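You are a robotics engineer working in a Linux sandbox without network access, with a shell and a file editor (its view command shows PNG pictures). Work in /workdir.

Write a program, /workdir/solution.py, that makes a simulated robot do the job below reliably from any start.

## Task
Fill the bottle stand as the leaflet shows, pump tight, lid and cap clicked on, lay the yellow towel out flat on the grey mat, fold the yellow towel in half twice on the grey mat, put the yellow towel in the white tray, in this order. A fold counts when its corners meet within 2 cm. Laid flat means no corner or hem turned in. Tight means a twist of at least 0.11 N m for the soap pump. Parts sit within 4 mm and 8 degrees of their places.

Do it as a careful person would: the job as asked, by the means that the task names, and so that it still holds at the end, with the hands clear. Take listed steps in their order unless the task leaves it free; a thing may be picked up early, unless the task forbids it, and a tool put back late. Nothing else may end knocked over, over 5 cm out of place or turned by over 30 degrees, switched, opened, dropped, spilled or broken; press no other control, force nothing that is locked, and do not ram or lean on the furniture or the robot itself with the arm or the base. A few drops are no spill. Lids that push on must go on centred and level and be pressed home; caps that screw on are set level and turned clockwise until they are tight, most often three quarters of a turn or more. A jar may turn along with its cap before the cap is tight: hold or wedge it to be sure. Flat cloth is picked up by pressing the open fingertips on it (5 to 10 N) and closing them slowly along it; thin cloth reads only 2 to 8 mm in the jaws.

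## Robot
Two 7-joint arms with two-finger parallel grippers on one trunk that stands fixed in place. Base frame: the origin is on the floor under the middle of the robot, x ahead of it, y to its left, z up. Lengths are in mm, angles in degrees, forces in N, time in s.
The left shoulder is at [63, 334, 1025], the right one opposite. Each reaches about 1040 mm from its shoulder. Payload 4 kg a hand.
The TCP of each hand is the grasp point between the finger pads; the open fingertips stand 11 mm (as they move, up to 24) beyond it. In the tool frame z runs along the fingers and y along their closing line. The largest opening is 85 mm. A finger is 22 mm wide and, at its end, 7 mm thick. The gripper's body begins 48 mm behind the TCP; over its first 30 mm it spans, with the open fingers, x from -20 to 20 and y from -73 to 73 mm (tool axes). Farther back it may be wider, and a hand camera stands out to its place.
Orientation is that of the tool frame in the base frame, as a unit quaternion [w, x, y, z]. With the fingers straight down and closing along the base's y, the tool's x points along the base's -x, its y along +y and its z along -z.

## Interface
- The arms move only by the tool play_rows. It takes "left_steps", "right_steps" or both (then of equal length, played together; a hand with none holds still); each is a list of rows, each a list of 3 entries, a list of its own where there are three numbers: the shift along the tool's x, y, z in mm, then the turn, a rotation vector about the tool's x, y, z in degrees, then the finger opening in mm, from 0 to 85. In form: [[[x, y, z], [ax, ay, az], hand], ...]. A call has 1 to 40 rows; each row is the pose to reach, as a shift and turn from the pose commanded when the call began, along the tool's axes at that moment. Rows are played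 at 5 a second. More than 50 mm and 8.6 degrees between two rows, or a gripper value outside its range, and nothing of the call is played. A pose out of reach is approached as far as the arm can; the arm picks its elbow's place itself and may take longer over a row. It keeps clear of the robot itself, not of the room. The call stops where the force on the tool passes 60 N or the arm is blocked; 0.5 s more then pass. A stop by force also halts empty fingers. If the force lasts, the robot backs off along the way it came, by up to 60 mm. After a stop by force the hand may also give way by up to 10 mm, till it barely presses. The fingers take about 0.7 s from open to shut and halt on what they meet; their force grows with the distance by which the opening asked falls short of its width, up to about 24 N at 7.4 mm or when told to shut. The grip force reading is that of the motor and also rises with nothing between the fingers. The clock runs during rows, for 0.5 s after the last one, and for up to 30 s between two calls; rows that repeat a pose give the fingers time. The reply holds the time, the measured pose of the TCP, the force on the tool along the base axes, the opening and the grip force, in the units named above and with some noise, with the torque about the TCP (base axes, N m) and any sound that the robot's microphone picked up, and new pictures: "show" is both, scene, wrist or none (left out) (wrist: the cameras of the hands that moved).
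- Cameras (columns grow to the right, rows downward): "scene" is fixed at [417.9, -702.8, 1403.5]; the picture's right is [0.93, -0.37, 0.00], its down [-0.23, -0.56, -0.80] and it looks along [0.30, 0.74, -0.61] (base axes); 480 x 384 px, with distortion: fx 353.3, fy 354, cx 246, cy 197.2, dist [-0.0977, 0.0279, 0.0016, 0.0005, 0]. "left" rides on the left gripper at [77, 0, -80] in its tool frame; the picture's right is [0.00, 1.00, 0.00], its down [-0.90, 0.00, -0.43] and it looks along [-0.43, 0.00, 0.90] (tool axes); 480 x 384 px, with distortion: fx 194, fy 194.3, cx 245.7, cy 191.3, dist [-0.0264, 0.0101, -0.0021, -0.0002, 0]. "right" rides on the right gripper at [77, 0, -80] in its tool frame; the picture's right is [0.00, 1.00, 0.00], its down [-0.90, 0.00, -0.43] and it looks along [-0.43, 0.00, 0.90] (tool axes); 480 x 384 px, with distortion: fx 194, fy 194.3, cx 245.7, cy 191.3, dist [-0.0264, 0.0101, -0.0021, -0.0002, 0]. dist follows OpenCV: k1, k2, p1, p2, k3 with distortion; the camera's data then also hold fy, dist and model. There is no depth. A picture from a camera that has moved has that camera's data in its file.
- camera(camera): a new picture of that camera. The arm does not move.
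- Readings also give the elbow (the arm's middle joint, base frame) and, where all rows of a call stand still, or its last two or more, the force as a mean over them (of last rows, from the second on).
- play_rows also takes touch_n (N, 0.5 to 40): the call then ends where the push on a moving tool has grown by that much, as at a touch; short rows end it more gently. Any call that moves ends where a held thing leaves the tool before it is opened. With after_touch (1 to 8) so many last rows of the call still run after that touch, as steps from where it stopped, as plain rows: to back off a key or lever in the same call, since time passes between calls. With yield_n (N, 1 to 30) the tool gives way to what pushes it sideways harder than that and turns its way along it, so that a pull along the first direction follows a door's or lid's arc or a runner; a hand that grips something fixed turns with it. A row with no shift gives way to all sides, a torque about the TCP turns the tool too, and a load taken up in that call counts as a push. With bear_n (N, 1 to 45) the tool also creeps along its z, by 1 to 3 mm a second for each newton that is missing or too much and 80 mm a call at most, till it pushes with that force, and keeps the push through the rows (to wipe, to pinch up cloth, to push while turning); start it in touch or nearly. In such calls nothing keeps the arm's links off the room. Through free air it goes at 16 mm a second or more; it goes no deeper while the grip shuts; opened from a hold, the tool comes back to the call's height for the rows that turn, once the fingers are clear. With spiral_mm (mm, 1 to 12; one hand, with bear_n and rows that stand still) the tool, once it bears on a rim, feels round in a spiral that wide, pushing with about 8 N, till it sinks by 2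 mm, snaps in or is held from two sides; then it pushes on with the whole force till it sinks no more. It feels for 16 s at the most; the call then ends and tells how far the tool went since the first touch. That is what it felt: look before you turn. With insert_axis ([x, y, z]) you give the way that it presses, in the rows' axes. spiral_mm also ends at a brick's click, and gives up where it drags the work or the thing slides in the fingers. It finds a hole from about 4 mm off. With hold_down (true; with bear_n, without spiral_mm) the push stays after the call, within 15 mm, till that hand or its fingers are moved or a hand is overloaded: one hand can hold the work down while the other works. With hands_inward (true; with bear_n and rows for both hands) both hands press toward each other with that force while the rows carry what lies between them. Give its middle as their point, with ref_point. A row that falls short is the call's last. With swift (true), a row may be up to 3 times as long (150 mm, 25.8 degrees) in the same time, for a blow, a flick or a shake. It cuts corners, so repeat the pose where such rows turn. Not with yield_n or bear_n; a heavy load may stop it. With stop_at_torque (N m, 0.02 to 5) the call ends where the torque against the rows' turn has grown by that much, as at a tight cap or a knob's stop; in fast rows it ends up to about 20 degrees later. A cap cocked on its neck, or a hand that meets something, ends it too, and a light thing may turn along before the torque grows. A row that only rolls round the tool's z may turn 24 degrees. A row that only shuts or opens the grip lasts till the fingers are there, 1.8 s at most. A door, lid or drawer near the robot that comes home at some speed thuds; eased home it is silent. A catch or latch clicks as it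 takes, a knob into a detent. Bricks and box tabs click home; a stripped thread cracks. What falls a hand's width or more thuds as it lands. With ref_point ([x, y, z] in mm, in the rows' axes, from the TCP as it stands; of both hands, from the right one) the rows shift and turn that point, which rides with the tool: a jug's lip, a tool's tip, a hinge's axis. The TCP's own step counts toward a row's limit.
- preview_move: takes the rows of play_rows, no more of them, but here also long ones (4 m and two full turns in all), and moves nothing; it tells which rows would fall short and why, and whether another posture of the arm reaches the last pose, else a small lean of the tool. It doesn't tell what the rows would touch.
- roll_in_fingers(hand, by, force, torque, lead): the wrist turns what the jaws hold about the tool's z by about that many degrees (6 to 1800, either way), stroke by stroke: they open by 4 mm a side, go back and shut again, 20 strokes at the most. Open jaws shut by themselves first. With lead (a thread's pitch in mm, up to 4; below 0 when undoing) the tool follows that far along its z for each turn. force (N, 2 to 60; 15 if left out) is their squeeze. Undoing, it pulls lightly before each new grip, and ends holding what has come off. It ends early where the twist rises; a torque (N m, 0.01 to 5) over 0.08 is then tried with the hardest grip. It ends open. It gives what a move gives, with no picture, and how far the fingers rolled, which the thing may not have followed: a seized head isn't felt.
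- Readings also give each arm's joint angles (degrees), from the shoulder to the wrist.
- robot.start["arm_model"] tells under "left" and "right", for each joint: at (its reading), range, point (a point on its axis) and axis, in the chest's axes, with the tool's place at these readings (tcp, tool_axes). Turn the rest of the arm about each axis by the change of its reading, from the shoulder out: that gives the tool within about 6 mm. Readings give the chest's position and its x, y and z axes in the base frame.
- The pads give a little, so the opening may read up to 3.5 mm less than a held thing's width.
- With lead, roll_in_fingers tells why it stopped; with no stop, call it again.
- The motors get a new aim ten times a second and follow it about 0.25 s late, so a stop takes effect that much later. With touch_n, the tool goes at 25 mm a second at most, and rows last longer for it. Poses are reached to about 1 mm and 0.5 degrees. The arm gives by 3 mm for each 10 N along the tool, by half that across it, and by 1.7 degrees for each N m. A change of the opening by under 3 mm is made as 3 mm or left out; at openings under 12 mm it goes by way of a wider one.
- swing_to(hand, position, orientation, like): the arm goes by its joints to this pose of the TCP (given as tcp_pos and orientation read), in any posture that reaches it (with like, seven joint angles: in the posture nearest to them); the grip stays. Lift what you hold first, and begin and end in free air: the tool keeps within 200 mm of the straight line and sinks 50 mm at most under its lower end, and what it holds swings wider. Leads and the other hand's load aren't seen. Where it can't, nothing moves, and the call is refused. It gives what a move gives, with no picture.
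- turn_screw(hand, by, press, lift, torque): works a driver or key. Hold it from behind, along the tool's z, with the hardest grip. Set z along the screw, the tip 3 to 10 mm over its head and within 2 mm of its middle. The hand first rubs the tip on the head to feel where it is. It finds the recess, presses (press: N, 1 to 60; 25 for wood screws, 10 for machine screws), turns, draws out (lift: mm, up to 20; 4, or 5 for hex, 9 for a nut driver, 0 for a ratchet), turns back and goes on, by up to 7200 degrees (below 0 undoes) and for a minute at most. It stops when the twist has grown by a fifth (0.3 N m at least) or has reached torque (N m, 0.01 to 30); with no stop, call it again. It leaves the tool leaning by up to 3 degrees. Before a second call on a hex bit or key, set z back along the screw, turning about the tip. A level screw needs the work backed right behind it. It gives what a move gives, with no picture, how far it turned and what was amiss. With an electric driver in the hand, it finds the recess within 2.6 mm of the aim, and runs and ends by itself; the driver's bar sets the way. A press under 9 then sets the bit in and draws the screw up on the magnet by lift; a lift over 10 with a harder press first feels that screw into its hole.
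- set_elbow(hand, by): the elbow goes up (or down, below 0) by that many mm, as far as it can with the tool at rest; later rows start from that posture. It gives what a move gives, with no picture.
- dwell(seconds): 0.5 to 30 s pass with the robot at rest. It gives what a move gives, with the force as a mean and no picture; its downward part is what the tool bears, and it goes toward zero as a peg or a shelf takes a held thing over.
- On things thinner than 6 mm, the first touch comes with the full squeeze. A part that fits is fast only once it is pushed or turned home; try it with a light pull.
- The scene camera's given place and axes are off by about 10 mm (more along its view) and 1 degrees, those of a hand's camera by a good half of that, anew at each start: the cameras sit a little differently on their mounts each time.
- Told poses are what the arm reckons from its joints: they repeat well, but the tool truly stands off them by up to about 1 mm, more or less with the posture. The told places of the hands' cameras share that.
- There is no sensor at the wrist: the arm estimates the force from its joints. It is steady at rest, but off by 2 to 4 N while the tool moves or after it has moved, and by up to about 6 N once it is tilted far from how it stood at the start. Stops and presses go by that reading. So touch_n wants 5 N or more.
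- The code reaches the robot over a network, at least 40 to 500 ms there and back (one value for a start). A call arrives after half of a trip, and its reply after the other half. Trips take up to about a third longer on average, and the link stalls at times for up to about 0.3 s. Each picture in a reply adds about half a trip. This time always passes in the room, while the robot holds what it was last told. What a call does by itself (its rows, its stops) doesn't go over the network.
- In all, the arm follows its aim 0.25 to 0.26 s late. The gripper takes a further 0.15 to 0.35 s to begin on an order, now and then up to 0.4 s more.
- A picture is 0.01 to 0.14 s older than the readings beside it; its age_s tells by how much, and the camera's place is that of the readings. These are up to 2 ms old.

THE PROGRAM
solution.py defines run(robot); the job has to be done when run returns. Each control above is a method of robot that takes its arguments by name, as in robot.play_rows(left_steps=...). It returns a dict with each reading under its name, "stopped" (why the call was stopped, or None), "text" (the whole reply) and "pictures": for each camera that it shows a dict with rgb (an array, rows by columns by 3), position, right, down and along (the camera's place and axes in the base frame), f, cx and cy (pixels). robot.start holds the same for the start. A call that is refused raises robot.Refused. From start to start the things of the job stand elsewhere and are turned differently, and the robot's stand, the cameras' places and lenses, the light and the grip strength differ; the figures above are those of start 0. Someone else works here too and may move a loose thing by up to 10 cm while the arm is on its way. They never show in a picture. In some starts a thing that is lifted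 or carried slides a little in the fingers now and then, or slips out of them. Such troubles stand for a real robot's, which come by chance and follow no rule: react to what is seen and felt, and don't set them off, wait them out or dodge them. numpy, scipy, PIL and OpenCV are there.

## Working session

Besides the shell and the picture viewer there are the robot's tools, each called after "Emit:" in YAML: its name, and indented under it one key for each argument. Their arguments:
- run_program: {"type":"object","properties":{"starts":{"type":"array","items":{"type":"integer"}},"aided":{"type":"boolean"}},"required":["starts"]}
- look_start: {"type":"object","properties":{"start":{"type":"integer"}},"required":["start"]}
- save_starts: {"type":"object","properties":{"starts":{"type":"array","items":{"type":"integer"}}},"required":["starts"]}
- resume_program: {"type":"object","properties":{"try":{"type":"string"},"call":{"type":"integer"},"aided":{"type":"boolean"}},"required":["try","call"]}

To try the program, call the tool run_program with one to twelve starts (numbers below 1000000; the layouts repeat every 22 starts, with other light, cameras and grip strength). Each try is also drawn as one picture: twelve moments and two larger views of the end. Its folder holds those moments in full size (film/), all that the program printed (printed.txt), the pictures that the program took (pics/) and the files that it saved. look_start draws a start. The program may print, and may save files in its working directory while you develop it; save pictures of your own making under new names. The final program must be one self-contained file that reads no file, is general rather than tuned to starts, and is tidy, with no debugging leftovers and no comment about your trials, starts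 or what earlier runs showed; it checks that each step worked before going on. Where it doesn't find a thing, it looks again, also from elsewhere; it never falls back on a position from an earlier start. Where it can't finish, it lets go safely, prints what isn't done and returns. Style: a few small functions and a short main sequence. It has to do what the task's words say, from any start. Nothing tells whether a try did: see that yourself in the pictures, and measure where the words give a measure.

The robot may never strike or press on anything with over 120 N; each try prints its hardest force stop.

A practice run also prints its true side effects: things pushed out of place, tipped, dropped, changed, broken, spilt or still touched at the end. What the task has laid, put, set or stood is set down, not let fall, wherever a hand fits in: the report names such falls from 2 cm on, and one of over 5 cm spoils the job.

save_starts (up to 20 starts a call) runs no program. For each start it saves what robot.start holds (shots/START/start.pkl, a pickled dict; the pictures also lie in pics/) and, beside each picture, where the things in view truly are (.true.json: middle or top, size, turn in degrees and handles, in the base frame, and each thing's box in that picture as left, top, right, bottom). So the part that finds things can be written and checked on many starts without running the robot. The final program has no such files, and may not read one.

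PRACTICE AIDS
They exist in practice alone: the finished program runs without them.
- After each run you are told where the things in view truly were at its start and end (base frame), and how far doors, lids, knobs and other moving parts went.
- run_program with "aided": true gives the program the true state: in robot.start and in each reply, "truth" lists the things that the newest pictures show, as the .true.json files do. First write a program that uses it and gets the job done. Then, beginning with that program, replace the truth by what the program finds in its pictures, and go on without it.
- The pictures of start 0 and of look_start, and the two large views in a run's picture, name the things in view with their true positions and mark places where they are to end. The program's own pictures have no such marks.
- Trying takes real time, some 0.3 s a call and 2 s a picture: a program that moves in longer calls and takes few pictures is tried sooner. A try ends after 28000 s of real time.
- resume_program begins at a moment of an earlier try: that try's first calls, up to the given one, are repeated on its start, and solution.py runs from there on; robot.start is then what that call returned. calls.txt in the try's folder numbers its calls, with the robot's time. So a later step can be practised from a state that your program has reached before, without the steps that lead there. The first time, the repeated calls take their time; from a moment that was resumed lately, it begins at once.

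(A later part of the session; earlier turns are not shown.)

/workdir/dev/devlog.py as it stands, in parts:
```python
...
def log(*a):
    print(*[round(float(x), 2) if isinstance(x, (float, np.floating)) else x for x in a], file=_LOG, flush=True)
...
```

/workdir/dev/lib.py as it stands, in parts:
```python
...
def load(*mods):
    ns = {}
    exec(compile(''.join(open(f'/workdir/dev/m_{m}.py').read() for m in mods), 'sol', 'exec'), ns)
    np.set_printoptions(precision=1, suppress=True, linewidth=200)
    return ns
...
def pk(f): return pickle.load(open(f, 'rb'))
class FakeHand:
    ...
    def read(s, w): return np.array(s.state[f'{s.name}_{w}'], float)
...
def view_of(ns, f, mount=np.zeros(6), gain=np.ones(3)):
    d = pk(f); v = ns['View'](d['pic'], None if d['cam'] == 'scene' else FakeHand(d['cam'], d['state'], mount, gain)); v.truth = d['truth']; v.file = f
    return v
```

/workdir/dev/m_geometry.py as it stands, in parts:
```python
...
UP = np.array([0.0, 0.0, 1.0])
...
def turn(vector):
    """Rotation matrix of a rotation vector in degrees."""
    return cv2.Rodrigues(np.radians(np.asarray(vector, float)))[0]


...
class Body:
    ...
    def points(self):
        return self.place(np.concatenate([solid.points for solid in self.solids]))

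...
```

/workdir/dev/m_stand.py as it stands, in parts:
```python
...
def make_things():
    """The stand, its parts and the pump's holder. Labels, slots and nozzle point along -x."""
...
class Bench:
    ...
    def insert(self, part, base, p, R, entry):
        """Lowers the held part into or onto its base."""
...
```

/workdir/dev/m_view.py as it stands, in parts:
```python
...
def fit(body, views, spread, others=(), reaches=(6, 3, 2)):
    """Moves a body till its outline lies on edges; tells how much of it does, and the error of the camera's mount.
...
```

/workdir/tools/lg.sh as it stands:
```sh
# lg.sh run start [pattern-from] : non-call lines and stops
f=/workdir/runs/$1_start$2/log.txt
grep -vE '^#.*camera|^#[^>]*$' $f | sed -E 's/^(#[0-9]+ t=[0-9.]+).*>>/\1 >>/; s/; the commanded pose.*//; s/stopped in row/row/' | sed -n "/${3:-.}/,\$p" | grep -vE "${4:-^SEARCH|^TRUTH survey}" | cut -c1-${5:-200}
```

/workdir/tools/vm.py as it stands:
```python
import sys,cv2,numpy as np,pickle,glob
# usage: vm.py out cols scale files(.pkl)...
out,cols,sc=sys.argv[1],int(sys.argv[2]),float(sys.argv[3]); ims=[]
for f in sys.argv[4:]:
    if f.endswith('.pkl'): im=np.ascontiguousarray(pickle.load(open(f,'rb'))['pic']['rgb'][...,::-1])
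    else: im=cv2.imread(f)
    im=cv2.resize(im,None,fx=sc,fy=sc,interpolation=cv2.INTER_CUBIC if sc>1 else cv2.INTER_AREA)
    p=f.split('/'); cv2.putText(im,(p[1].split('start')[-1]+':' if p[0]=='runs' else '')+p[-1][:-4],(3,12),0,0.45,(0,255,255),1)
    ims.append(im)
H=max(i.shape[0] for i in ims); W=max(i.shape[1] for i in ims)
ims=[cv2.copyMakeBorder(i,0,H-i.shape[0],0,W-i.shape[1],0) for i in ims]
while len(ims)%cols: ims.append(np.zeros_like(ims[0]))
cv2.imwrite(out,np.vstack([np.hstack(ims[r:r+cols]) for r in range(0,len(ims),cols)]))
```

```bash
cd /workdir; sh tools/lg.sh 016 13 PLAN "^SEARCH|^CONFIRM|^TRUTH stroke (soap b|bottle)|^TRUTH held bottle" 170 | sed -E 's/row [0-9]+ \((left|right) hand\): //; s/the force on the tool changed by as much as was asked/touch/; s/the (left|right) tool went since the first touch/went/; s/ pick .*//'
```

```text
PLAN freshener jar 0.79 direct 0.79 now 0.80 seat 0.79 True 0
UNMOVED freshener jar 0.75 [ 0.4 -0.5 -0. ]
GRIP freshener jar 52.9 21.7 [ 2.1 -0.7 -0.5] [ 1.6  0.6 -0.3]
TRUTH held freshener jar err [1.1 0.2 0.3] yaw -0.15 true [761.0, 412.0, 807.0] -90.0 0
UNMOVED bottle stand 0.81 [-1.5 -1.7  0. ]
#38 t=85.8 >> touch
INSERT freshener jar [ 0.5  0.8 20. ] [ 0.2  0.4 -0. ] [-0.4 -1.   0.5]
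#39 t=90.2 >> went: [-1.0, -0.9, -19.7] it sank and bears again, or is held from two sides
SPIRAL freshener jar [-1.2 -0.6  0. ] [ 2.3 -1.3  1.7]
TRUTH inspect freshener jar err [0.7 1.1 0.2] yaw -1.72 true [761.0, 411.0, 773.0] -90.0 0
TRUTH inspect gargle bottle err [ 1.2  1.1 -0.3] yaw -0.14 true [529.0, 321.0, 784.0] -83.0 0
PLAN gargle bottle 0.80 direct 0.80 now 0.80 seat 0.80 True 0
UNMOVED gargle bottle 0.68 [ 0.3 -0.1 -0. ]
GRIP gargle bottle 41.3 21.7 [ 1.4 -0.2  1.3] [0.5 0.1 0.3]
TRUTH held gargle bottle err [1.6 0.5 0.1] yaw -0.06 true [761.0, 346.0, 823.0] -90.0 1
UNMOVED bottle stand 0.80 [-1.1 -1.3  0. ]
#64 t=137.1 >> touch
INSERT gargle bottle [ 0.2 -0.8 17.6] [ 0.2 -0.3 -0.1] [-0.9 -0.2 -0.7]
#65 t=154.8 >> went: [-10.9, -3.6, 0.0]
SPIRAL gargle bottle [-9.  -4.7  0. ] [ 9.6 -0.7  6. ]
TRUTH inspect gargle bottle err [ 1.3  1.  -0.3] yaw 1.79 true [752.0, 342.0, 790.0] -88.0 0
PLAN gargle bottle 0.80 direct 0.80 now 0.80 seat 0.80 True 0
UNMOVED gargle bottle 0.88 [ 0.  -0.3 -0. ]
GRIP gargle bottle 41.3 21.9 [ 1.8 -1.3  1.8] [ 0.  -0.2  0.4]
TRUTH held gargle bottle err [ 1.4  1.1 -1.2] yaw 1.99 true [761.0, 346.0, 824.0] -92.0 0
UNMOVED bottle stand 0.80 [-6.1 -4.   0. ]
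TROUBLE the bottle stand has moved
#86 t=195.4 >> touch
TRUTH inspect gargle bottle err [ 0.8  1.  -0.3] yaw -2.82 true [606.0, 155.0, 788.0] -91.0 0
PLAN gargle bottle 0.80 direct 0.80 now 0.80 seat 0.80 True 0
UNMOVED gargle bottle 0.66 [ 0.3 -0.1 -0. ]
GRIP gargle bottle 41.6 21.6 [ 0.4 -0.2  1.8] [-0.2 -0.1 -0.2]
TRUTH held gargle bottle err [ 1.4  0.8 -0.1] yaw -1.96 true [754.0, 343.0, 824.0] -90.0 0
UNMOVED bottle stand 0.80 [-1.2 -0.7  0. ]
#111 t=241.3 >> touch
INSERT gargle bottle [-0.2 -0.7  0.2] [ 0.1  0.  -0.2] [0.5 2.4 1.3]
TRUTH inspect gargle bottle err [ 1.6  1.5 -0.3] yaw 0.64 true [753.0, 342.0, 790.0] -90.0 0
TRUTH inspect soap bottle err [0.7 1.9 0.5] yaw 0.63 true [733.0, 566.0, 791.0] 163.0 0
PLAN soap bottle 0.76 direct 0.76 now 0.78 seat 0.78 True 0
UNMOVED soap bottle 0.79 [-0.7 -1.   0. ]
GRIP soap bottle 52.1 21.8 [0.6 0.3 1.5] [ 0.6 -0.3 -0.5]
TRUTH held soap bottle err [0.6 0.2 0.2] yaw -0.4 true [760.0, 476.0, 831.0] -92.0 0
#140 t=304.6 >> touch
INSERT soap bottle [-0.1 -0.1 19.5] [-0.1  0.  -0.3] [ 0.3 -0.9 -0.8]
#141 t=309.7 >> went: [-1.4, -0.8, -18.9] it sank and bears again, or is held from two sides
SPIRAL soap bottle [-1.6 -0.2  0.3] [0.  1.2 1.8]
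TRUTH inspect soap bottle err [0.9 1.9 0.5] yaw 0.85 true [758.0, 476.0, 797.0] -93.0 0
TRUTH inspect soap pump err [0.7 1.5 3.6] yaw 89.39 true [633.0, 380.0, 752.0] 160.0 90
PLAN soap pump 0.66 direct 0.66 now 0.76 seat 0.66 True 0
UNMOVED soap pump 0.72 [-0.2  0.9 -0. ]
GRIP soap pump 30.5 21.7 [ 1.5 -0.2  4. ] [-0.9  0.8  0.9]
TRUTH held soap pump err [-1.2  5.1  1.6] yaw 12.67 true [767.0, 477.0, 923.0] 105.0 2
TRUTH held soap bottle err [0.9 1.9 0.5] yaw 0.85 true [758.0, 476.0, 797.0] -93.0 0
UNMOVED soap bottle 0.67 [-0.4  0.4 -0. ]
#169 t=380.3 >> touch
INSERT soap pump [-0.2 -0.4  1.3] [-0.  -0.6 -0.4] [3.4 0.3 2.5]
TRUTH inspect soap pump err [0.5 3.6 0.3] yaw 8.01 true [767.0, 478.0, 824.0] 106.0 0
TRUTH stroke soap pump err [0.5 3.6 0.3] yaw 8.01 true [767.0, 478.0, 824.0] 106.0 0
STROKE 6 38.51 nozzle -155.99 30.8 [-0.5 -0.6 12. ] [-0.18, 0.38, 0.17] [ 0.8 -0.3  0.1]
TURNED -105.65 None [-0.1 -2.7 14.2] [-0.24, 0.61, -0.03] [ 0.9  0.5 -5. ]
TRUTH stroke soap pump err [2.8 1.5 1.3] yaw 9.36 true [758.0, 467.0, 823.0] -1.0 0
STROKE 6 70.0 nozzle 98.36 30.5 [ 0.2 -1.7 13.3] [0.21, 0.35, 0.02] [ 0.1  2.1 -7.6]
#195 t=436.8 >> the torque grew by the amount asked
TURNED -9.4 the torque grew by the amount asked
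TRUTH stroke soap pump err [3.3 1.4 1.3] yaw 8.96 true [756.0, 467.0, 823.0] -10.0 0
STROKE 6 70.0 nozzle 88.96 30.8 [-3.5  1.  13.4] [-0.41, 0.43, 0.04] [ 0.6  0.  -3. ]
#202 t=447.7 >> the torque grew by the amount asked
TURNED -20.24 the torque grew by the amount asked
TRUTH stroke soap pump err [2.1 0.9 1.3] yaw 8.72 true [754.0, 468.0, 823.0] -30.0 0
STROKE 6 70.0 nozzle 68.72 30.8 [-5.1 -0.3 14.2] [-0.23, 0.47, -0.04] [0.5 0.5 0. ]
TURNED -138.86 None [ 2.3 -3.  11.6] [-0.35, 0.53, -0.04] [ 0.3  1.3 -2.9]
TRUTH stroke soap pump err [-0.1  1.1  2.3] yaw 5.86 true [756.0, 485.0, 822.0] -166.0 0
STROKE 6 -55.65 nozzle -70.14 30.8 [-2.1 -1.1 13.1] [0.07, 0.63, 0.01] [-3.2  2.9 -8.1]
#217 t=478.6 >> the torque grew by the amount asked
TURNED -0.51 the torque grew by the amount asked
TRUTH stroke soap pump err [-0.1  1.2  2.3] yaw 1.34 true [756.0, 485.0, 822.0] -162.0 0
STROKE 6 -56.16 nozzle -70.66 30.8 [-3.2 -3.  12.8] [0.06, 0.5, -0.06] [ 0.5 -0.5 -1.9]
TURNED -13.37 None [-2.4 -2.7 14.6] [-0.04, 0.47, 0.1] [ 1.  -0.2 -4.8]
TRUTH stroke soap pump err [0.  1.7 2.3] yaw -2.03 true [758.0, 485.0, 822.0] -172.0 0
STROKE 6 70.0 nozzle -84.03 30.5 [-2.  -1.1 13.3] [-0.22, 0.54, -0.18] [ 0.   0.3 -7.7]
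#231 t=502.1 >> the torque grew by the amount asked
TURNED -6.37 the torque grew by the amount asked
TRUTH inspect soap pump err [1.3 2.1 0.5] yaw 0.85 true [758.0, 485.0, 822.0] -179.0 0
TRUTH inspect vented lid err [1.3 1.5 0. ] yaw 0.16 true [535.0, 403.0, 749.0] -63.0 0
PLAN vented lid 0.80 direct 0.80 now 0.80 seat 0.80 True 0
UNMOVED vented lid 0.76 [ 0.  0. -0.]
GRIP vented lid 52.9 22.5 [ 1.4 -1.3  2.1] [-1.  -0.3  1.3]
TRUTH held vented lid err [ 1.3  0.9 -0.2] yaw 0.65 true [756.0, 408.0, 823.0] -93.0 0
TRUTH held freshener jar err [ 0.9 -0.1  0.2] yaw -2.03 true [756.0, 409.0, 773.0] -92.0 0
#261 t=562.3 >> touch
INSERT vented lid [-0.1  0.4  5.1] [0.2 0.3 0. ] [ 0.6 -0.2 -0.8]
#262 t=579.8 >> went: [1.3, 2.1, -0.5]
SPIRAL vented lid [2.  2.7 0.4] [-2.1 -0.4  7.8]
TRUTH inspect vented lid err [ 1.1  1.2 -1. ] yaw 0.48 true [756.0, 408.0, 802.0] -94.0 0
#274 t=606.0 >> touch
TOP 65.1 [ 0.9 -0.5  2.8]
TOP 12 64.9 [-2.2 -0.5 12.1]
#276 t=609.8 >> heard: snap
TOP 20 63.7 [-2.6  1.2 19.9]
TOP 30 63.5 [-6.7 -1.1 30.1]
TOP 40 63.4 [-9.9 -2.  39.8]
TRUTH inspect vented lid err [0.5 1.7 0. ] yaw -0.34 true [761.0, 478.0, 801.0] -104.0 0
TRUTH inspect dosing cap err [1.3 1.9 0. ] yaw -20.26 true [544.0, 491.0, 752.0] -68.0 0
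PLAN dosing cap 0.80 direct 0.80 now 0.80 seat 0.80 True 0
UNMOVED dosing cap 0.93 [ 0.3 -1.1  0. ]
GRIP dosing cap 33.5 21.4 [ 1.9 -0.7  2.1] [-0.  -1.2 -0.7]
TRUTH held dosing cap err [0.8 0.3 0.3] yaw -20.8 true [747.0, 415.0, 860.0] -81.0 0
TRUTH held gargle bottle err [ 0.7  1.  -0.3] yaw 1.78 true [747.0, 414.0, 790.0] -101.0 0
UNMOVED gargle bottle 0.83 [ 0.  -0.6  0. ]
#319 t=704.7 >> touch
INSERT dosing cap [ 0.1 -0.4 -1.6] [ 0.   0.2 -0.1] [0.9 2.1 0.9]
TRUTH inspect dosing cap err [0.6 1.7 2. ] yaw -20.38 true [747.0, 414.0, 826.0] -82.0 0
#331 t=731.5 >> touch
TOP 92.1 [ 0.4 -0.5  3.9]
TOP 12 91.6 [-0.8 -0.6  8.9]
#333 t=735.3 >> heard: snap
TOP 20 90.4 [-3.  -0.9 20. ]
TOP 30 90.2 [-7.1 -1.2 30.7]
TOP 40 90.3 [-6.6 -1.5 40. ]
TRUTH inspect dosing cap err [0.1 1.9 3. ] yaw -20.25 true [747.0, 413.0, 825.0] -82.0 0
```

```bash
cd /workdir; cat > tools/l2.sh <<'E'
# l2.sh run start from exclude width
sh /workdir/tools/lg.sh $1 $2 "${3:-.}" "${4:-^SEARCH|^CONFIRM}" 400 | sed -E 's/row [0-9]+ \((left|right) hand\): //; s/the force on the tool changed by as much as was asked/touch/; s/the (left|right) tool went since the first touch/went/; s/ pick .*//; s/the torque grew by the amount asked/TQ/; s/it sank and bears again, or is held from two sides/sank/; s/(freshener|gargle|vented|dosing|bottle|soap) (jar|bottle|lid|cap|stand|pump)/\1/; s/ +/ /g' | grep -v '>> touch$' | cut -c1-${5:-150}
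E
sh tools/l2.sh 016 0 PLAN "^SEARCH|^CONFIRM|^TRUTH stroke (soap b)|^TRUTH held bottle|^UNMOVED|^GRIP|>>.*torque grew"
```

```text
PLAN freshener 0.80 direct 0.80 now 0.80 seat 0.80 True 0
TRUTH held freshener err [0.1 0.1 0.1] yaw 0.93 true [762.0, 412.0, 807.0] -91.0 1
INSERT freshener [-0.9 0.1 18.7] [ 0.2 0.2 -0.2] [-0.4 -1.4 0.4]
#39 t=94.0 >> went: [-0.9, -0.1, -18.9] sank
SPIRAL freshener [-1.6 -0.1 0.1] [ 0.7 -1.4 -1.3]
TRUTH inspect freshener err [0.6 0.9 0.1] yaw 0.78 true [761.0, 411.0, 773.0] -91.0 0
TRUTH inspect gargle err [ 0.4 1.3 -0.4] yaw -0.48 true [617.0, 323.0, 784.0] 79.0 0
PLAN gargle 0.80 direct 0.80 now 0.80 seat 0.80 True 0
TRUTH held gargle err [-0. 0.8 0.1] yaw -0.02 true [763.0, 344.0, 824.0] -90.0 0
INSERT gargle [-0.9 -0.7 18.6] [-0.4 -0. 0.3] [-1.1 -0.9 -2. ]
#65 t=164.2 >> went: [-2.6, -10.8, -0.1]
SPIRAL gargle [ -2.7 -11.3 0.3] [1.3 0.9 5.3]
TRUTH inspect gargle err [ 0.8 1.3 -0.4] yaw -2.73 true [759.0, 333.0, 790.0] -87.0 0
PLAN gargle 0.80 direct 0.80 now 0.80 seat 0.80 True 0
TRUTH held gargle err [ 0.6 0.9 -0.8] yaw -2.88 true [762.0, 344.0, 824.0] -87.0 0
INSERT gargle [-0. -0.2 19.8] [ 0.1 0. -0. ] [-0.2 -1.9 -1. ]
#87 t=217.4 >> went: [-2.1, -4.9, -0.1]
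SPIRAL gargle [-1.6 -5.5 19.9] [ 2.3 -2.3 6.4]
#88 t=222.6 >> went: [-1.9, -3.6, -19.8] sank
SPIRAL gargle [-4.5 -9.2 0.1] [-0.4 -1.3 -1.1]
TRUTH inspect gargle err [ 0.7 0.7 -0.4] yaw -0.73 true [757.0, 335.0, 790.0] -87.0 0
PLAN gargle 0.80 direct 0.80 now 0.80 seat 0.80 True 0
TRUTH held gargle err [ 0.4 1.2 -0.4] yaw -0.09 true [762.0, 344.0, 823.0] -90.0 0
INSERT gargle [ 0.2 -0.6 19.9] [-0.2 -0.2 0.3] [-0.5 -0.4 -0.6]
#110 t=275.3 >> went: [4.7, -2.9, -0.1]
SPIRAL gargle [ 5.3 -2.7 19.7] [1. 1.8 4.7]
#111 t=289.5 >> went: [-5.8, 10.8, 0.1]
SPIRAL gargle [-1.2 7.2 19.9] [-2.5 -2.2 8.5]
TRUTH held gargle err [0.3 1. 0.2] yaw -0.58 true [761.0, 352.0, 816.0] -89.0 0
INSERT gargle [ 0.9 -0.7 20. ] [-0.2 -0.2 0.3] [-1.3 -0.8 0.2]
#117 t=307.4 >> went: [-6.6, 7.2, -0.1]
SPIRAL gargle [-6.2 6.3 20.1] [-1.3 -2.6 5.7]
#118 t=324.2 >> went: [-3.1, -4.8, 0.1]
SPIRAL gargle [-8.7 1.8 20. ] [ 1. -1.7 5. ]
TROUBLE the gargle does not go home
TRUTH inspect gargle err [ 0.4 0.5 -0.4] yaw -3.02 true [605.0, 157.0, 788.0] -90.0 0
PLAN gargle 0.80 direct 0.80 now 0.80 seat 0.80 True 0
TRUTH held gargle err [0.7 1. 0.3] yaw -3.41 true [759.0, 335.0, 823.0] -87.0 0
INSERT gargle [ 1.1 0.2 19.9] [ 0.2 -0. 0.1] [ 0. -0.3 -0.6]
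#148 t=381.0 >> went: [-1.1, -2.0, -19.8] sank
SPIRAL gargle [-0.4 -1.6 0.1] [ 0.1 -0.7 1. ]
TRUTH inspect gargle err [ 0.3 1. -0.4] yaw -1.48 true [759.0, 334.0, 790.0] -88.0 0
TRUTH inspect soap err [0.2 1.2 0.4] yaw 2.28 true [667.0, 529.0, 791.0] -99.0 0
PLAN soap 0.78 direct 0.78 now 0.80 seat 0.78 True 0
TRUTH held soap err [ 0.4 0.9 -0.5] yaw 1.35 true [760.0, 469.0, 831.0] -92.0 0
INSERT soap [-0.4 -1.5 15.8] [-0.3 0.2 0.3] [-1.3 -0.5 -4.1]
#176 t=451.2 >> went: [-7.2, -1.2, 0.0]
SPIRAL soap [-5.2 -3.1 0.4] [ 7.5 -6.2 3.8]
TRUTH inspect soap err [0.2 0.9 0.4] yaw 0.76 true [754.0, 467.0, 797.0] -89.0 0
PLAN soap 0.78 direct 0.78 now 0.78 seat 0.78 True 0
TRUTH held soap err [ 0.4 1.6 -0.4] yaw 0.65 true [761.0, 469.0, 831.0] -91.0 0
INSERT soap [ 1.2 -0.3 19.8] [-0.1 -0.3 -0.4] [ 0.6 -1.4 -2.7]
#198 t=500.8 >> went: [-0.5, 11.5, 0.0]
SPIRAL soap [ 0.3 11.7 19.9] [-1.4 -1.8 4.8]
#199 t=517.6 >> went: [4.9, -2.7, 0.0]
SPIRAL soap [ 5.7 9.1 19.8] [-0.5 0.2 4.8]
TRUTH held soap err [ 0.3 1.9 -0.7] yaw 0.56 true [765.0, 475.0, 828.0] -91.0 0
INSERT soap [ 1.3 0.4 19.8] [ 0.1 -0.4 0.1] [-0.7 -1. -2.5]
#205 t=537.4 >> went: [-1.7, 10.6, 0.0]
SPIRAL soap [-0.2 10.8 19.8] [-2.8 -0.6 5.5]
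#206 t=554.3 >> went: [-2.0, -5.4, 0.0]
SPIRAL soap [-1.9 5.6 19.9] [ 2.9 -2.3 5.6]
TROUBLE the soap does not go home
TRUTH inspect soap err [-0.1 1.7 0.4] yaw -0.52 true [606.0, 154.0, 795.0] -90.0 0
PLAN soap 0.78 direct 0.78 now 0.80 seat 0.78 True 0
TRUTH held soap err [-1. 1.2 0. ] yaw -0.14 true [756.0, 469.0, 830.0] -89.0 0
INSERT soap [-0.6 -0.4 19.2] [0. 0.2 0.1] [-0.3 -1.7 -1.1]
#236 t=617.6 >> went: [-0.8, -0.8, -18.9] sank
SPIRAL soap [-1.5 -1. 0.3] [-0.5 -0.7 -0.9]
TRUTH inspect soap err [0.4 1.1 0.4] yaw 0.54 true [755.0, 468.0, 797.0] -89.0 0
TRUTH inspect soap err [-0.1 1.2 4.6] yaw -89.49 true [589.0, 503.0, 752.0] -13.0 90
PLAN soap 0.64 direct 0.64 now 0.80 seat 0.66 True 0
TRUTH held soap err [-2. -2.6 -0.4] yaw -14.28 true [763.0, 465.0, 921.0] 75.0 1
TRUTH held soap err [0.4 1.1 0.4] yaw 0.54 true [755.0, 468.0, 797.0] -89.0 0
INSERT soap [1. 0.4 7.9] [ 0.1 -0.5 0.1] [ 0.5 -2.2 -0.2]
#264 t=698.2 >> went: [2.0, 2.9, -1.5]
SPIRAL soap [2.8 3.9 6.6] [-0.1 -1. 7.9]
#265 t=715.1 >> went: [-4.7, 3.6, 1.4]
SPIRAL soap [-1.9 7.3 7.7] [ 6.2 -6. 10.1]
TRUTH inspect soap err [-0.8 -2.9 0.4] yaw -36.92 true [764.0, 468.0, 824.0] 98.0 0
TRUTH stroke soap err [-0.8 -2.9 0.4] yaw -36.92 true [764.0, 468.0, 824.0] 98.0 0
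TRUTH stroke bottle err [ 1.5 2.3 -0.1] yaw 0.66 true [755.0, 402.0, 753.0] -90.0 0
STROKE 6 -13.91 nozzle 151.08 31.0 [-2.7 -0.9 6.5] [0.04, -0.15, 0.1] [-0.2 -1.6 -0.2]
TURNED -55.09 None [-1.8 -3.3 6.7] [0.0, -0.33, 0.01] [ 0.6 0.4 -0.6]
TRUTH stroke soap err [-4.3 -0.9 1.4] yaw -37.01 true [761.0, 461.0, 823.0] 43.0 0
TRUTH stroke bottle err [ 1.5 2.3 -0.1] yaw 0.66 true [755.0, 402.0, 753.0] -90.0 0
STROKE 6 70.0 nozzle 95.99 30.2 [-1.4 -0.1 6.4] [0.12, -0.17, -0.09] [ 0.4 1.5 -4.6]
TURNED -138.93 None [ 1. -4.2 6.5] [0.0, -0.29, 0.05] [-0.2 1.7 -5.5]
TRUTH stroke soap err [3.3 3.4 2.4] yaw -24.95 true [745.0, 471.0, 822.0] -108.0 0
TRUTH stroke bottle err [ 1.5 2.3 -0.1] yaw 0.66 true [755.0, 402.0, 753.0] -90.0 0
STROKE 6 -27.94 nozzle -42.95 31.3 [-2.4 -4.3 6.8] [0.05, 0.09, -0.03] [-1.8 2.5 -4.5]
TURNED -39.67 None [-1.8 -3. 5. ] [0.06, -0.31, -0.06] [ 1.2 2.3 -5.1]
TRUTH stroke soap err [3.5 1.5 2.4] yaw -26.62 true [750.0, 476.0, 822.0] -146.0 0
TRUTH stroke bottle err [ 1.5 1.3 -0.1] yaw 0.66 true [755.0, 403.0, 753.0] -90.0 0
STROKE 6 70.0 nozzle -82.62 30.2 [ 0. -2.1 6. ] [0.18, -0.18, -0.08] [-0.3 0.7 -5. ]
TURNED -30.19 TQ
TRUTH stroke soap err [4.1 0.2 2.4] yaw -25.81 true [754.0, 477.0, 822.0] -177.0 0
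TRUTH stroke bottle err [ 1.5 1.3 -0.1] yaw 0.66 true [755.0, 403.0, 753.0] -90.0 0
STROKE 6 70.0 nozzle -112.81 31.0 [-1.9 -1.6 6. ] [0.19, 0.03, -0.02] [ 0.1 0.2 -0.5]
TURNED -138.68 None [-1. -4.5 6.8] [0.26, -0.08, -0.04] [-0. 1.6 -1.9]
TRUTH stroke soap err [-3.5 -0.4 4.4] yaw -26.49 true [762.0, 461.0, 820.0] 45.0 0
TRUTH stroke bottle err [ 1.5 1.3 -0.1] yaw 0.66 true [755.0, 403.0, 753.0] -90.0 0
STROKE 6 -56.48 nozzle 108.51 31.0 [-4.5 -3.1 6.3] [0.15, -0.27, -0.01] [-1.6 2.4 -6.3]
TURNED -12.52 None [-2.6 -1.2 5.5] [0.14, -0.09, -0.01] [-0.3 1.9 -6.6]
TRUTH stroke soap err [-4.3 0.1 4.4] yaw -28.01 true [761.0, 460.0, 820.0] 34.0 0
TRUTH stroke bottle err [ 1.5 1.3 -0.1] yaw 0.66 true [755.0, 403.0, 753.0] -90.0 0
STROKE 6 70.0 nozzle 95.99 30.2 [-0.5 -0.6 6.1] [0.11, 0.06, -0.1] [ 0.5 -0.8 -5.4]
TURNED -24.21 TQ
TRUTH stroke soap err [-3. 2.3 4.4] yaw -23.22 true [756.0, 458.0, 820.0] 5.0 0
TRUTH stroke bottle err [ 1.5 1.3 -0.1] yaw 0.66 true [755.0, 403.0, 753.0] -90.0 0
STROKE 6 70.0 nozzle 71.78 31.0 [-1.3 -1.3 6.8] [0.17, 0.08, -0.08] [ 0.5 -0.5 -0.3]
TURNED -139.09 None [-0.8 -2.5 6.7] [-0.06, -0.39, -0.11] [-0. 2.2 -1.3]
TRUTH stroke soap err [2.2 1.7 5.4] yaw -23.31 true [749.0, 475.0, 819.0] -134.0 0
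TRUTH stroke bottle err [ 1.5 1.3 -0.1] yaw 0.66 true [755.0, 403.0, 753.0] -90.0 0
STROKE 6 -52.3 nozzle -67.31 31.0 [-3.6 -3.2 6.2] [0.17, -0.14, -0.07] [-1.5 2. -6.3]
TURNED -15.52 None [-3.7 -0.4 5.2] [0.01, -0.19, -0.04] [-0.7 2.5 -6.4]
TRUTH stroke soap err [2.5 1.5 5.4] yaw -22.83 true [751.0, 476.0, 819.0] -150.0 0
TRUTH stroke bottle err [ 1.5 1.3 -0.1] yaw 0.66 true [755.0, 403.0, 753.0] -90.0 0
STROKE 6 70.0 nozzle -82.83 30.2 [-3.9 -1.9 5.9] [0.22, -0.17, -0.17] [ 0.8 -2.1 -5.4]
TURNED -20.15 TQ
TRUTH stroke soap err [ 2.6 -0.4 5.4] yaw -23.98 true [754.0, 478.0, 819.0] -169.0 0
TRUTH stroke bottle err [ 1.5 1.3 -0.1] yaw 0.66 true [755.0, 403.0, 753.0] -90.0 0
STROKE 6 70.0 nozzle -102.98 30.2 [-1.1 -1.8 6.1] [0.22, -0.19, 0.02] [ 0.6 -0.3 -0.1]
TURNED -84.84 TQ
TRUTH inspect soap err [0.3 4.7 3.6] yaw 0.6 true [764.0, 471.0, 818.0] 109.0 0
TRUTH inspect vented err [ 0.6 1. -0.1] yaw -179.69 true [633.0, 634.0, 749.0] 169.0 0
PLAN vented 0.80 direct 0.80 now 0.80 seat 0.80 True 0
TRUTH held vented err [ 1. -0. -0.3] yaw -179.26 true [755.0, 400.0, 824.0] 90.0 0
TRUTH held freshener err [-0.3 1.2 0.1] yaw -0.71 true [756.0, 401.0, 773.0] -89.0 0
INSERT vented [ 0.7 -1. 1.4] [ 0.1 -0.3 0.1] [ 0.6 -1.3 0.4]
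TRUTH inspect vented err [ 0.6 2.9 -1.1] yaw 0.47 true [755.0, 401.0, 802.0] 89.0 0
#401 t=1009.8 >> heard: snap touch
TOP 65.3 [-2.3 -1.6 -1.1]
TOP 12 64.9 [-6.3 -2.3 13.3]
TOP 20 64.7 [-8.7 -2.6 20. ]
TOP 30 64.5 [-11.9 -2.9 30.7]
TOP 40 64.5 [-14.5 -2.8 40.1]
TRUTH inspect vented err [ 0.6 2.3 -1.1] yaw 1.06 true [757.0, 450.0, 802.0] 81.0 0
TRUTH inspect dosing err [ 0.9 0.6 -0.1] yaw -24.64 true [539.0, 321.0, 752.0] -68.0 0
PLAN dosing 0.80 direct 0.80 now 0.80 seat 0.80 True 0
TRUTH held dosing err [ 0.9 0.4 -0.1] yaw -24.03 true [747.0, 384.0, 860.0] -74.0 0
TRUTH held gargle err [ 0.3 1.4 -0.4] yaw -1.99 true [747.0, 383.0, 790.0] -95.0 0
INSERT dosing [ 0.5 0.1 -1.7] [ 0. 0.4 -0. ] [-0.1 -2.9 0.3]
TRUTH inspect dosing err [0.6 1.7 1.9] yaw -22.97 true [747.0, 383.0, 826.0] -74.0 0
TOP 92.2 [-0.1 -0.1 -0.2]
#459 t=1133.9 >> heard: snap
TOP 12 90.7 [-3.5 -0.1 11.5]
TOP 20 90.6 [-6.3 -0.1 20.1]
TOP 30 90.6 [-9. -0.6 30.7]
TOP 40 90.5 [-12.2 -0.6 40.2]
TRUTH inspect dosing err [-0.7 1.6 2.9] yaw -23.01 true [748.0, 384.0, 825.0] -75.0 0
```

```bash
cd /workdir; for s in 4 18 2; do echo == $s; sh tools/l2.sh 016 $s PLAN "^SEARCH|^ +[~^]|^CONFIRM (dos|ven|pump)" | tail -22 | grep -vE "^ *(File|try)" ; done
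```

```text
== 4
#40 t=129.4 >> went: [-8.4, -8.3, -0.2]
SPIRAL freshener [-18.2 -12.1 5.8] [8.7 1.3 8.7]
CONFIRM freshener 0.08 [-10. -4. -0.] [ 0. -0. -0.6]
CONFIRM bottle 0.10 [-10.6 0. 0. ] [-0. -0. -4.7]
CONFIRM soap 0.71 [-0.1 -0.1 0. ] [ 0. -0. 0.3]
CONFIRM freshener 0.08 [-7. -4.7 -0. ] [ 0. -0. -0.5]
CONFIRM gargle 0.67 [-0. -0.1 -0. ] [0. 0. 9.1]
CONFIRM soap 0.67 [ 0.1 0.4 -0.2] [ 1.1 -0.4 -0.7]
CONFIRM freshener 0.34 [ 0.1 0.2 -9.7] [-22.4 -0.6 4.9]
TRUTH inspect freshener err [-6.4 4.6 9.4] yaw 45.5 true [743.0, 396.0, 773.0] -87.0 0
PLAN freshener -1.00 direct -1.00 now 0.79 seat -1.00 True 0
Traceback (most recent call last):
<run_path>.Trouble: there is no way to take hold of the freshener

== 18
GRIP freshener 54.0 38.0 [0.2 0.5 1.1] [ 0.2 -0.8 -1.7]
#34 t=87.0 >> the held thing left the tool
TROUBLE a move stopped: the held thing left the tool
CONFIRM bottle 0.64 [ 0.1 0.3 -0. ] [ 0. -0. 0.]
CONFIRM soap 0.70 [0.1 0.5 0. ] [ 0. 0. -0.3]
CONFIRM freshener 0.00 [0. 0. 0.] [0. 0. 0.]
CONFIRM gargle 0.64 [ 0.1 0.3 -0. ] [-0. 0. 4.6]
CONFIRM soap 0.71 [ 0.2 0.4 -0.4] [-1.9 0.5 -0.4]
CONFIRM freshener 0.32 [-0.2 -0.6 -4.7] [-0.6 -1. -1.7]
TRUTH inspect freshener err [ 1.9 3.3 -8.3] yaw -80.82 true [757.0, -325.0, 783.0] -151.0 38
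PLAN freshener -1.00 direct -1.00 now 0.55 seat -1.00 True 0
Traceback (most recent call last):
<run_path>.Trouble: there is no way to take hold of the freshener

== 2
#56 t=144.4 >> went: [-8.2, 6.3, -0.3]
SPIRAL freshener [-14. -4. 5.] [ 0.3 -7. 9.9]
CONFIRM freshener 0.19 [-5.3 -3.7 -0. ] [ 0. -0. 0.3]
CONFIRM bottle 0.64 [-13.1 -4.4 0. ] [ 0. 0. -4.7]
CONFIRM soap 0.73 [-0.4 -0.4 0. ] [ 0. -0. 0.3]
CONFIRM freshener 0.83 [-14.5 -3.3 -0. ] [-0. 0. -0.9]
CONFIRM gargle 0.83 [-0.2 -0.2 -0. ] [-0. -0. -2.2]
CONFIRM soap 0.78 [-0.3 -0.2 0.2] [0.3 0.4 0.2]
CONFIRM freshener 0.34 [-4.7 1.2 -2. ] [ 5.6 0.4 -0.1]
TRUTH inspect freshener err [ 4.9 0.7 -4.5] yaw -11.79 true [746.0, 407.0, 773.0] -98.0 0
PLAN freshener -1.00 direct -1.00 now -0.43 seat -1.00 True 0
Traceback (most recent call last):
<run_path>.Trouble: there is no way to take hold of the freshener
```

```bash
cd /workdir; grep -E "UNMOVED bottle|INSERT|SPIRAL" runs/016_start{4,2,5}/log.txt | cut -d/ -f2- | sed 's/log.txt//; s/016_start//' | cut -c1-110; grep "UNMOVED bottle" runs/016_start0/log.txt | head -3; grep -A4 -E "STROKE 6 70.0 nozzle -102.98" runs/016_start0/log.txt | cut -c1-330; sh tools/l2.sh 016 5 "stand has moved" "^SEARCH|^CONFIRM" | head -12; grep -B1 -m1 "fingers met" runs/016_start5/log.txt | cut -c1-300
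```

```text
4/:UNMOVED bottle stand 0.87 [-0.5  0.4  0. ]
4/:INSERT freshener jar [-0.7 -0.2  5.9] [0.1 0.3 0.1] [ 0.3 -0.3  4. ]
4/:SPIRAL freshener jar [-9.9 -4.4  5.8] [ 9.1 -2.2  7.1]
4/:SPIRAL freshener jar [-18.2 -12.1   5.8] [8.7 1.3 8.7]
2/:UNMOVED bottle stand 0.55 [-0.3  0.1  0. ]
2/:INSERT freshener jar [-0.3  0.1  5.1] [0.  0.1 0.2] [ 1.3 -0.6  1.6]
2/:SPIRAL freshener jar [-5.1 -9.6  5.5] [8.1 2.  6.6]
2/:SPIRAL freshener jar [-14.  -4.   5.] [ 0.3 -7.   9.9]
5/:UNMOVED bottle stand 0.80 [-0.9 -0.1  0. ]
5/:INSERT freshener jar [ 0.3 -0.6 19. ] [-0.2 -0.2 -0.5] [-3.   1.7  0.3]
5/:SPIRAL freshener jar [-0.6  0.1 -0.3] [0.1 1.7 1.5]
5/:UNMOVED bottle stand 0.92 [-2.1  2.3  0. ]
5/:INSERT gargle bottle [-0.2  0.5 17.9] [ 0.3 -0.3  0. ] [-3.3  2.9  0. ]
5/:SPIRAL gargle bottle [-7.4 -7.  -0.2] [0.3 5.4 7.8]
5/:UNMOVED bottle stand 0.55 [-4.4  0.3  0. ]
5/:INSERT gargle bottle [ 1.  -0.8 20.1] [-0.   0.1  0.2] [-2.   1.2  1.9]
5/:SPIRAL gargle bottle [ 5.9  5.8 20.5] [-2.   1.5  7. ]
5/:SPIRAL gargle bottle [10.5  9.  18.5] [-4.2  4.6  7.5]
5/:UNMOVED bottle stand 0.58 [-4.7 -7.9  0. ]
UNMOVED bottle stand 0.80 [-1.6  0.2  0. ]
UNMOVED bottle stand 0.66 [-1.9 -0.2  0. ]
UNMOVED bottle stand 0.49 [-2.7  0.4  0. ]
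STROKE 6 70.0 nozzle -102.98 30.2 [-1.1 -1.8  6.1] [0.22, -0.19, 0.02] [ 0.6 -0.3 -0.1]
#359 t=922.2 rt=1682 play_rows {'bear_n': 6, 'insert_axis': [-0.11, -0.0, 0.99], 'stop_at_torque': 0.3} | l n=40 p=[754.3, 468.5, 865.5] w=31.0 gf=23.7 F=[0.5, -1.3, -0.9] Tz=0.01 q=[-17, 62, -16, 40, 13, 74, 11] >> stopped in row 30 (left hand): the torque grew by the amount asked; the commanded pose is now the measured one
TURNED -84.84 stopped in row 30 (left hand): the torque grew by the amount asked; the commanded pose is now the measured one [ 0.5 -1.3 -0.9] [0.18, -0.42, 0.01] [-0.8  1.1 -1. ]
#360 t=923.7 rt=1685 play_rows {} | l n=1 p=[754.2, 468.7, 865.2] w=85.3 gf=0.0 F=[-0.3, -1.1, -1.2] Tz=0.0 q=[-17, 62, -16, 40, 13, 74, 11]
#361 t=924.5 rt=1687 play_rows {} | l n=1 p=[754.2, 468.7, 865.3] w=85.3 gf=0.0 F=[-0.3, -1.1, -1.1] Tz=0.0 q=[-17, 62, -16, 40, 13, 74, 11]
TROUBLE the bottle has moved
TRUTH inspect gargle err [-0.4 -0.7 -1.1] yaw 1.75 true [606.0, -46.0, 788.0] -96.0 0
PLAN gargle 0.78 direct 0.78 now 0.80 seat 0.78 True 0
UNMOVED gargle 0.53 [-0.3 -0.5 -0. ]
TROUBLE the fingers met something at the gargle
TRUTH inspect gargle err [-0.3 -0.7 -1.1] yaw 1.51 true [606.0, -46.0, 788.0] -96.0 0
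PLAN gargle 0.78 direct 0.78 now 0.80 seat 0.78 True 0
UNMOVED gargle 0.61 [-0.2 -0.5 0. ]
TROUBLE the fingers met something at the gargle
TRUTH inspect gargle err [-0.5 -0.8 -1.1] yaw 0.79 true [606.0, -46.0, 788.0] -96.0 0
PLAN gargle 0.78 direct 0.78 now 0.80 seat 0.78 True 0
UNMOVED gargle 0.56 [ 0.1 -0.6 -0. ]
#112 t=281.9 rt=463 play_rows {'touch_n': 8.0} | l n=8 p=[603.9, -49.4, 797.7] w=57.2 gf=0.1 F=[-1.1, 0.9, 2.1] Tz=-0.02 q=[42, 60, 6, 54, 5, 64, -81]
TROUBLE the fingers met something at the gargle bottle
```

```bash
cd /workdir; grep -E "^#(27[2-9]|28[0-2]) " runs/016_start13/log.txt | sed -E 's/gf=[^ ]* //; s/Tz=[^ ]*//; s/play_rows//; s/rt=[0-9]+//' | cut -c1-200; ls runs/016_start13/film; cd runs/016_start13; python3 ../../tools/vm.py /tmp/a.png 3 1 v/266_left.pkl v/268_left.pkl v/28[0-9]_left.pkl v/254_left.pkl v/258_left.pkl 2>&1 | tail -1; ls v | sed -n '60,80p' | tr '\n' ' '
```

```text
#272 t=None  camera {'camera': 'left'}
#273 t=604.3   {'swift': True} | l n=9 p=[756.0, 408.6, 849.0] w=0.0 F=[2.2, -1.8, 1.4]  q=[-11, 68, -20, 29, 19, 85, -5]
#274 t=606.0   {'touch_n': 6.0} | l n=6 p=[756.1, 408.6, 835.4] w=0.0 F=[0.9, -0.5, 2.8]  q=[-11, 68, -20, 30, 19, 83, -5] >> stopped in row 5 (left hand): the force on the tool changed by as much as 
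#275 t=607.9   {'bear_n': 12, 'insert_axis': [-0.0, -0.01, 1.0]} | l n=6 p=[757.0, 408.4, 835.2] w=0.0 F=[-2.2, -0.5, 12.1]  q=[-11, 69, -20, 30, 18, 82, -5]
#276 t=609.8   {'bear_n': 20, 'insert_axis': [-0.01, -0.0, 1.0]} | l n=6 p=[756.4, 408.7, 834.0] w=0.0 F=[-2.6, 1.2, 19.9]  q=[-11, 68, -20, 31, 18, 82, -5] >> heard: snap
#277 t=611.7   {'bear_n': 30, 'insert_axis': [-0.01, -0.0, 1.0]} | l n=6 p=[756.7, 408.6, 833.8] w=0.0 F=[-6.7, -1.1, 30.1]  q=[-11, 69, -20, 30, 19, 82, -5]
#278 t=613.6   {'bear_n': 40, 'insert_axis': [-0.01, 0.0, 1.0]} | l n=6 p=[756.9, 408.7, 833.7] w=0.0 F=[-9.9, -2.0, 39.8]  q=[-11, 69, -20, 30, 18, 82, -5]
#279 t=615.9   {} | l n=1 p=[757.6, 408.8, 834.7] w=15.9 F=[-0.1, -1.6, 1.7]  q=[-11, 68, -20, 31, 18, 82, -5]
#280 t=618.3   {} | l n=8 p=[756.9, 408.7, 892.7] w=15.9 F=[1.4, 0.8, 0.0]  q=[-11, 64, -19, 28, 17, 86, -5]
#281 t=621.3   {'swift': True} | l n=8 p=[726.8, 569.2, 887.5] w=85.3 F=[2.3, 0.8, 1.0]  q=[-44, 73, -60, 32, 25, 82, 77]
#282 t=None  camera {'camera': 'left'}
00_0s.png
01_29s.png
02_59s.png
03_97s.png
04_129s.png
05_175s.png
06_222s.png
07_283s.png
08_357s.png
09_507s.png
10_646s.png
11_762s.png
FileNotFoundError: [Errno 2] No such file or directory: 'v/254_left.pkl'
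228_left.pkl 236_left.pkl 240_left.pkl 244_left.pkl 246_left.pkl 248_left.pkl 250_left.pkl 252_left.pkl 258_left.pkl 266_left.pkl 268_left.pkl 272_left.pkl 282_left.pkl 284_left.pkl 288_left.pkl 290_left.pkl 292_left.pkl 294_left.pkl 296_left.pkl 298_left.pkl 302_left.pkl 
```

```bash
cd /workdir; grep -n "HEADROOM" solution.py | head -20; grep -E "^MAT|^TOUCH" runs/016_start13/log.txt; grep -E "^#(2[0-9]|4[0-3]|26[3-9]|27[01]) " runs/016_start13/log.txt | sed -E 's/gf=[^ ]* //; s/Tz=[^ ]*//; s/play_rows//; s/rt=[0-9]+//' | grep -v camera | cut -c1-150
```

```text
576:HEADROOM = 155.0
669:    rig, floor, bearing = hand.rig, mat.p[2] + HEADROOM, hand.bearing(mat.p)
788:        return look(self.hand, target, self.hand.bearing(target) + azimuth, aside, above, self.table + HEADROOM + 10)
880:        column = column[column[:, 2] < max(points[:, 2].min() + 1, self.table + HEADROOM)]
939:        rig.fly(hand, over, hand.within_reach(over, R), 85, self.table + HEADROOM + 30)
974:        way = chain([hand.p, clear, at_height(clear, max(clear[2] + 20, self.table + HEADROOM + 30))], 4)
1057:            rig.fly(hand, p + 50 * UP, hand.within_reach(p + 50 * UP, R), 85, self.table + HEADROOM + 30)
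TOUCH 744.02 [2.1 2.5 2.1] [717.2  91.4 741.6]
MAT [717.   91.4 744. ] 0.06 [5.04, -5.03, -4.58, -0.19, 0.56, -0.02] [1.17, 1.15, 1.15]
#20 t=51.0   {'swift': True} | l n=12 p=[527.4, 599.6, 919.8] w=85.3 F=[4.5, 3.4, 2.0]  q=[-80, 54, -58, 84, 6, 56, 82]
#22 t=59.2   {'swift': True} | l n=5 p=[584.4, 684.0, 919.1] w=85.3 F=[0.8, 0.4, 1.4]  q=[-55, 72, -52, 24, 18, 103, 105]
#24 t=63.9   {'swift': True} | l n=12 p=[481.0, 464.8, 919.8] w=85.3 F=[-1.1, 1.1, 1.1]  q=[46, 25, 64, 127, -14, 15, -25]
#26 t=67.5   {'swift': True} | l n=8 p=[688.4, 372.7, 919.1] w=85.3 F=[0.1, -1.7, 2.5]  q=[22, 71, 68, 30, -30, 102, -99]
#28 t=71.8   {'swift': True} | l n=11 p=[639.0, 528.8, 823.2] w=85.3 F=[0.8, -0.6, -0.6]  q=[-26, 54, -15, 65, 13, 63, -6]
#40 t=91.7   {} | l n=1 p=[763.6, 412.2, 793.3] w=69.1 F=[2.7, -0.6, 1.1]  q=[-10, 74, -15, 24, 14, 84, 4]
#41 t=94.0   {} | l n=8 p=[764.6, 412.4, 925.0] w=69.1 F=[2.4, -0.8, 0.0]  q=[-10, 62, -15, 26, 13, 87, 4]
#42 t=96.9   {'swift': True} | l n=8 p=[731.2, 573.0, 919.9] w=85.3 F=[2.5, 1.1, -0.1]  q=[-42, 71, -50, 27, 14, 86, 80]
#263 t=581.5   {} | l n=1 p=[758.5, 410.9, 818.4] w=69.1 F=[-0.5, -0.2, 0.7]  q=[-7, 69, -1, 30, 1, 81, -52]
#264 t=583.8   {} | l n=8 p=[757.6, 412.5, 920.3] w=69.1 F=[2.5, 0.9, -1.0]  q=[-7, 64, -1, 22, 1, 92, -51]
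#265 t=587.7   {'swift': True} | l n=11 p=[725.8, 570.5, 915.1] w=85.3 F=[4.1, 1.2, -0.7]  q=[-43, 70, -53, 30, 17, 84, 79]
#267 t=591.6   {'swift': True} | l n=8 p=[618.8, 395.9, 916.6] w=85.3 F=[1.3, 1.0, -0.6]  q=[-17, 28, -13, 127, -10, -24, 13]
#269 t=593.1   {} | l n=2 p=[618.8, 395.8, 980.9] w=85.3 F=[3.1, 2.7, -1.1]  q=[-16, 18, -10, 123, -12, -10, 14]
#270 t=599.1  swing_to {'hand': 'left', 'position': [764.47, 256.73, 985.02], 'like': [21.93, 62.73, 0.0, 25.21, 0.0, 92.54, -90.11], 'orientation': [
#271 t=600.7   {'swift': True} | l n=4 p=[764.5, 256.5, 920.8] w=85.3 F=[1.8, 0.0, -0.4]  q=[27, 64, 20, 36, 20, 80, -91]
```

```bash
cd /workdir
grep -h "TRUTH held" runs/016_start{4,2,5}/log.txt | grep -v stand; grep -h GRIP runs/016_start{4,2}/log.txt
cat > /tmp/h1.py <<'E'
import sys; sys.path.insert(0,'/workdir/dev')
from lib import *
import re
ns=load('geometry','motion','view','things','stand'); ns['log']=lambda *a: None; globals().update(ns)
for run in ('016_start13','016_start0','016_start4','016_start2','016_start5'):
    L=open(f'runs/{run}/log.txt').read().split('\n')
    for i,l in enumerate(L):
        m=re.match(r'TRUTH held (.*) err \[(.*)\] yaw',l)
        if not m or not re.match(r'#\d+ t=None',L[i-1]) or 'pump' in l: continue
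        n=int(L[i-1].split()[0][1:]); f=glob.glob(f'runs/{run}/v/{n:03d}_*.pkl')[0]; d=pk(f); v=view_of(ns,f,d['mount'],d['gain'])
        k=next((t for t in d['truth'] if t['name']==m[1]),None)
        if k is None: continue
        err=np.array(m[2].split(),float); out=[]
        for dz in (0,4,8):
            b=next(t for t in make_things() if t.name==m[1]); H=max(s.points[:,2].max() for s in b.solids)
            b.R=turn((k['yaw']+90)*UP); b.p=np.array(k['centre'])+err*(1,1,0)+(dz-H/2)*UP; z0=b.p[2]-dz
            seen=fit(b,[v],[.01,.01,6,.01,.01,.01],(),(14,6,3))[0]; out.append(f'{b.p[2]-z0:5.1f}({seen:.2f})')
        print(run[4:],n,m[1],*out)
E
python3 /tmp/h1.py
```

```text
TRUTH held freshener jar err [0.3 0.  5.2] yaw -0.45 true [761.0, 409.0, 802.0] -90.0 0
TRUTH held freshener jar err [ 0.3 -0.2 -0.1] yaw 6.17 true [759.0, 411.0, 807.0] -96.0 0
TRUTH held freshener jar err [-0.1 -0.3 -0.6] yaw -2.76 true [762.0, 209.0, 807.0] -87.0 0
TRUTH held gargle bottle err [ 0.  -0.2 -1.2] yaw 2.2 true [762.0, 143.0, 824.0] -92.0 0
TRUTH held gargle bottle err [ 1.2 -1.  -1.3] yaw 1.0 true [761.0, 143.0, 824.0] -91.0 0
TRUTH held gargle bottle err [ 0.  -0.2 -2.3] yaw 6.54 true [771.0, 150.0, 818.0] -96.0 0
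GRIP freshener jar 52.9 21.7 [ 0.  -1.5  1.8] [0.1 0.1 0.3]
GRIP freshener jar 53.2 35.3 [ 0.5 -0.2  1.6] [-1.2 -0.1 -0.2]
start13 35 freshener jar  -0.2(0.66)  -0.2(0.66)  -0.2(0.66)
start13 61 gargle bottle   0.3(0.23)   0.3(0.23)   0.3(0.22)
start13 83 gargle bottle   0.3(0.25)   0.3(0.25)   0.3(0.25)
start13 108 gargle bottle   0.6(0.26)   0.6(0.26)   0.6(0.26)
start13 137 soap bottle   0.2(0.64)   0.3(0.61)   0.3(0.61)
start13 258 vented lid   0.5(0.48)   0.5(0.48)   0.5(0.48)
start13 316 dosing cap   0.2(0.98)   0.2(0.98)   0.2(0.98)
start0 35 freshener jar  -1.7(0.59)  -1.7(0.58)  -1.7(0.59)
start0 61 gargle bottle  -0.8(0.24)  -0.8(0.24)  -0.7(0.26)
start0 83 gargle bottle   0.0(0.20)   0.1(0.20)   0.0(0.18)
start0 106 gargle bottle  -0.4(0.25)  -0.3(0.25)  -0.3(0.25)
start0 113 gargle bottle  -0.1(0.31)  -0.1(0.30)  -0.1(0.30)
start0 144 gargle bottle  -0.1(0.24)  -0.1(0.24)  -0.1(0.24)
start0 172 soap bottle  -1.2(0.66)  -1.0(0.64)   1.4(0.60)
start0 194 soap bottle   0.4(0.74)   0.4(0.74)   0.4(0.74)
start0 201 soap bottle   0.7(0.44)   0.7(0.44)   0.7(0.44)
start0 232 soap bottle  -1.7(0.36)  -1.7(0.36)  -1.8(0.36)
start0 386 vented lid  -0.7(0.46)  -0.7(0.46)  -0.7(0.46)
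start0 443 dosing cap  -0.5(0.76)  -0.5(0.76)  -0.5(0.76)
start4 35 freshener jar  -0.5(0.79)  -0.5(0.79)  -0.5(0.79)
start2 51 freshener jar  -0.1(0.83)  -0.1(0.83)  -0.1(0.83)
start5 35 freshener jar  -0.1(0.42)  -0.0(0.42)  -0.0(0.43)
start5 61 gargle bottle   0.1(0.14)   0.1(0.14)   0.1(0.14)
start5 83 gargle bottle  -0.7(0.19) -14.1(0.08) -10.3(0.07)
start5 90 gargle bottle   0.0(0.25)   0.3(0.24)   0.3(0.24)
```

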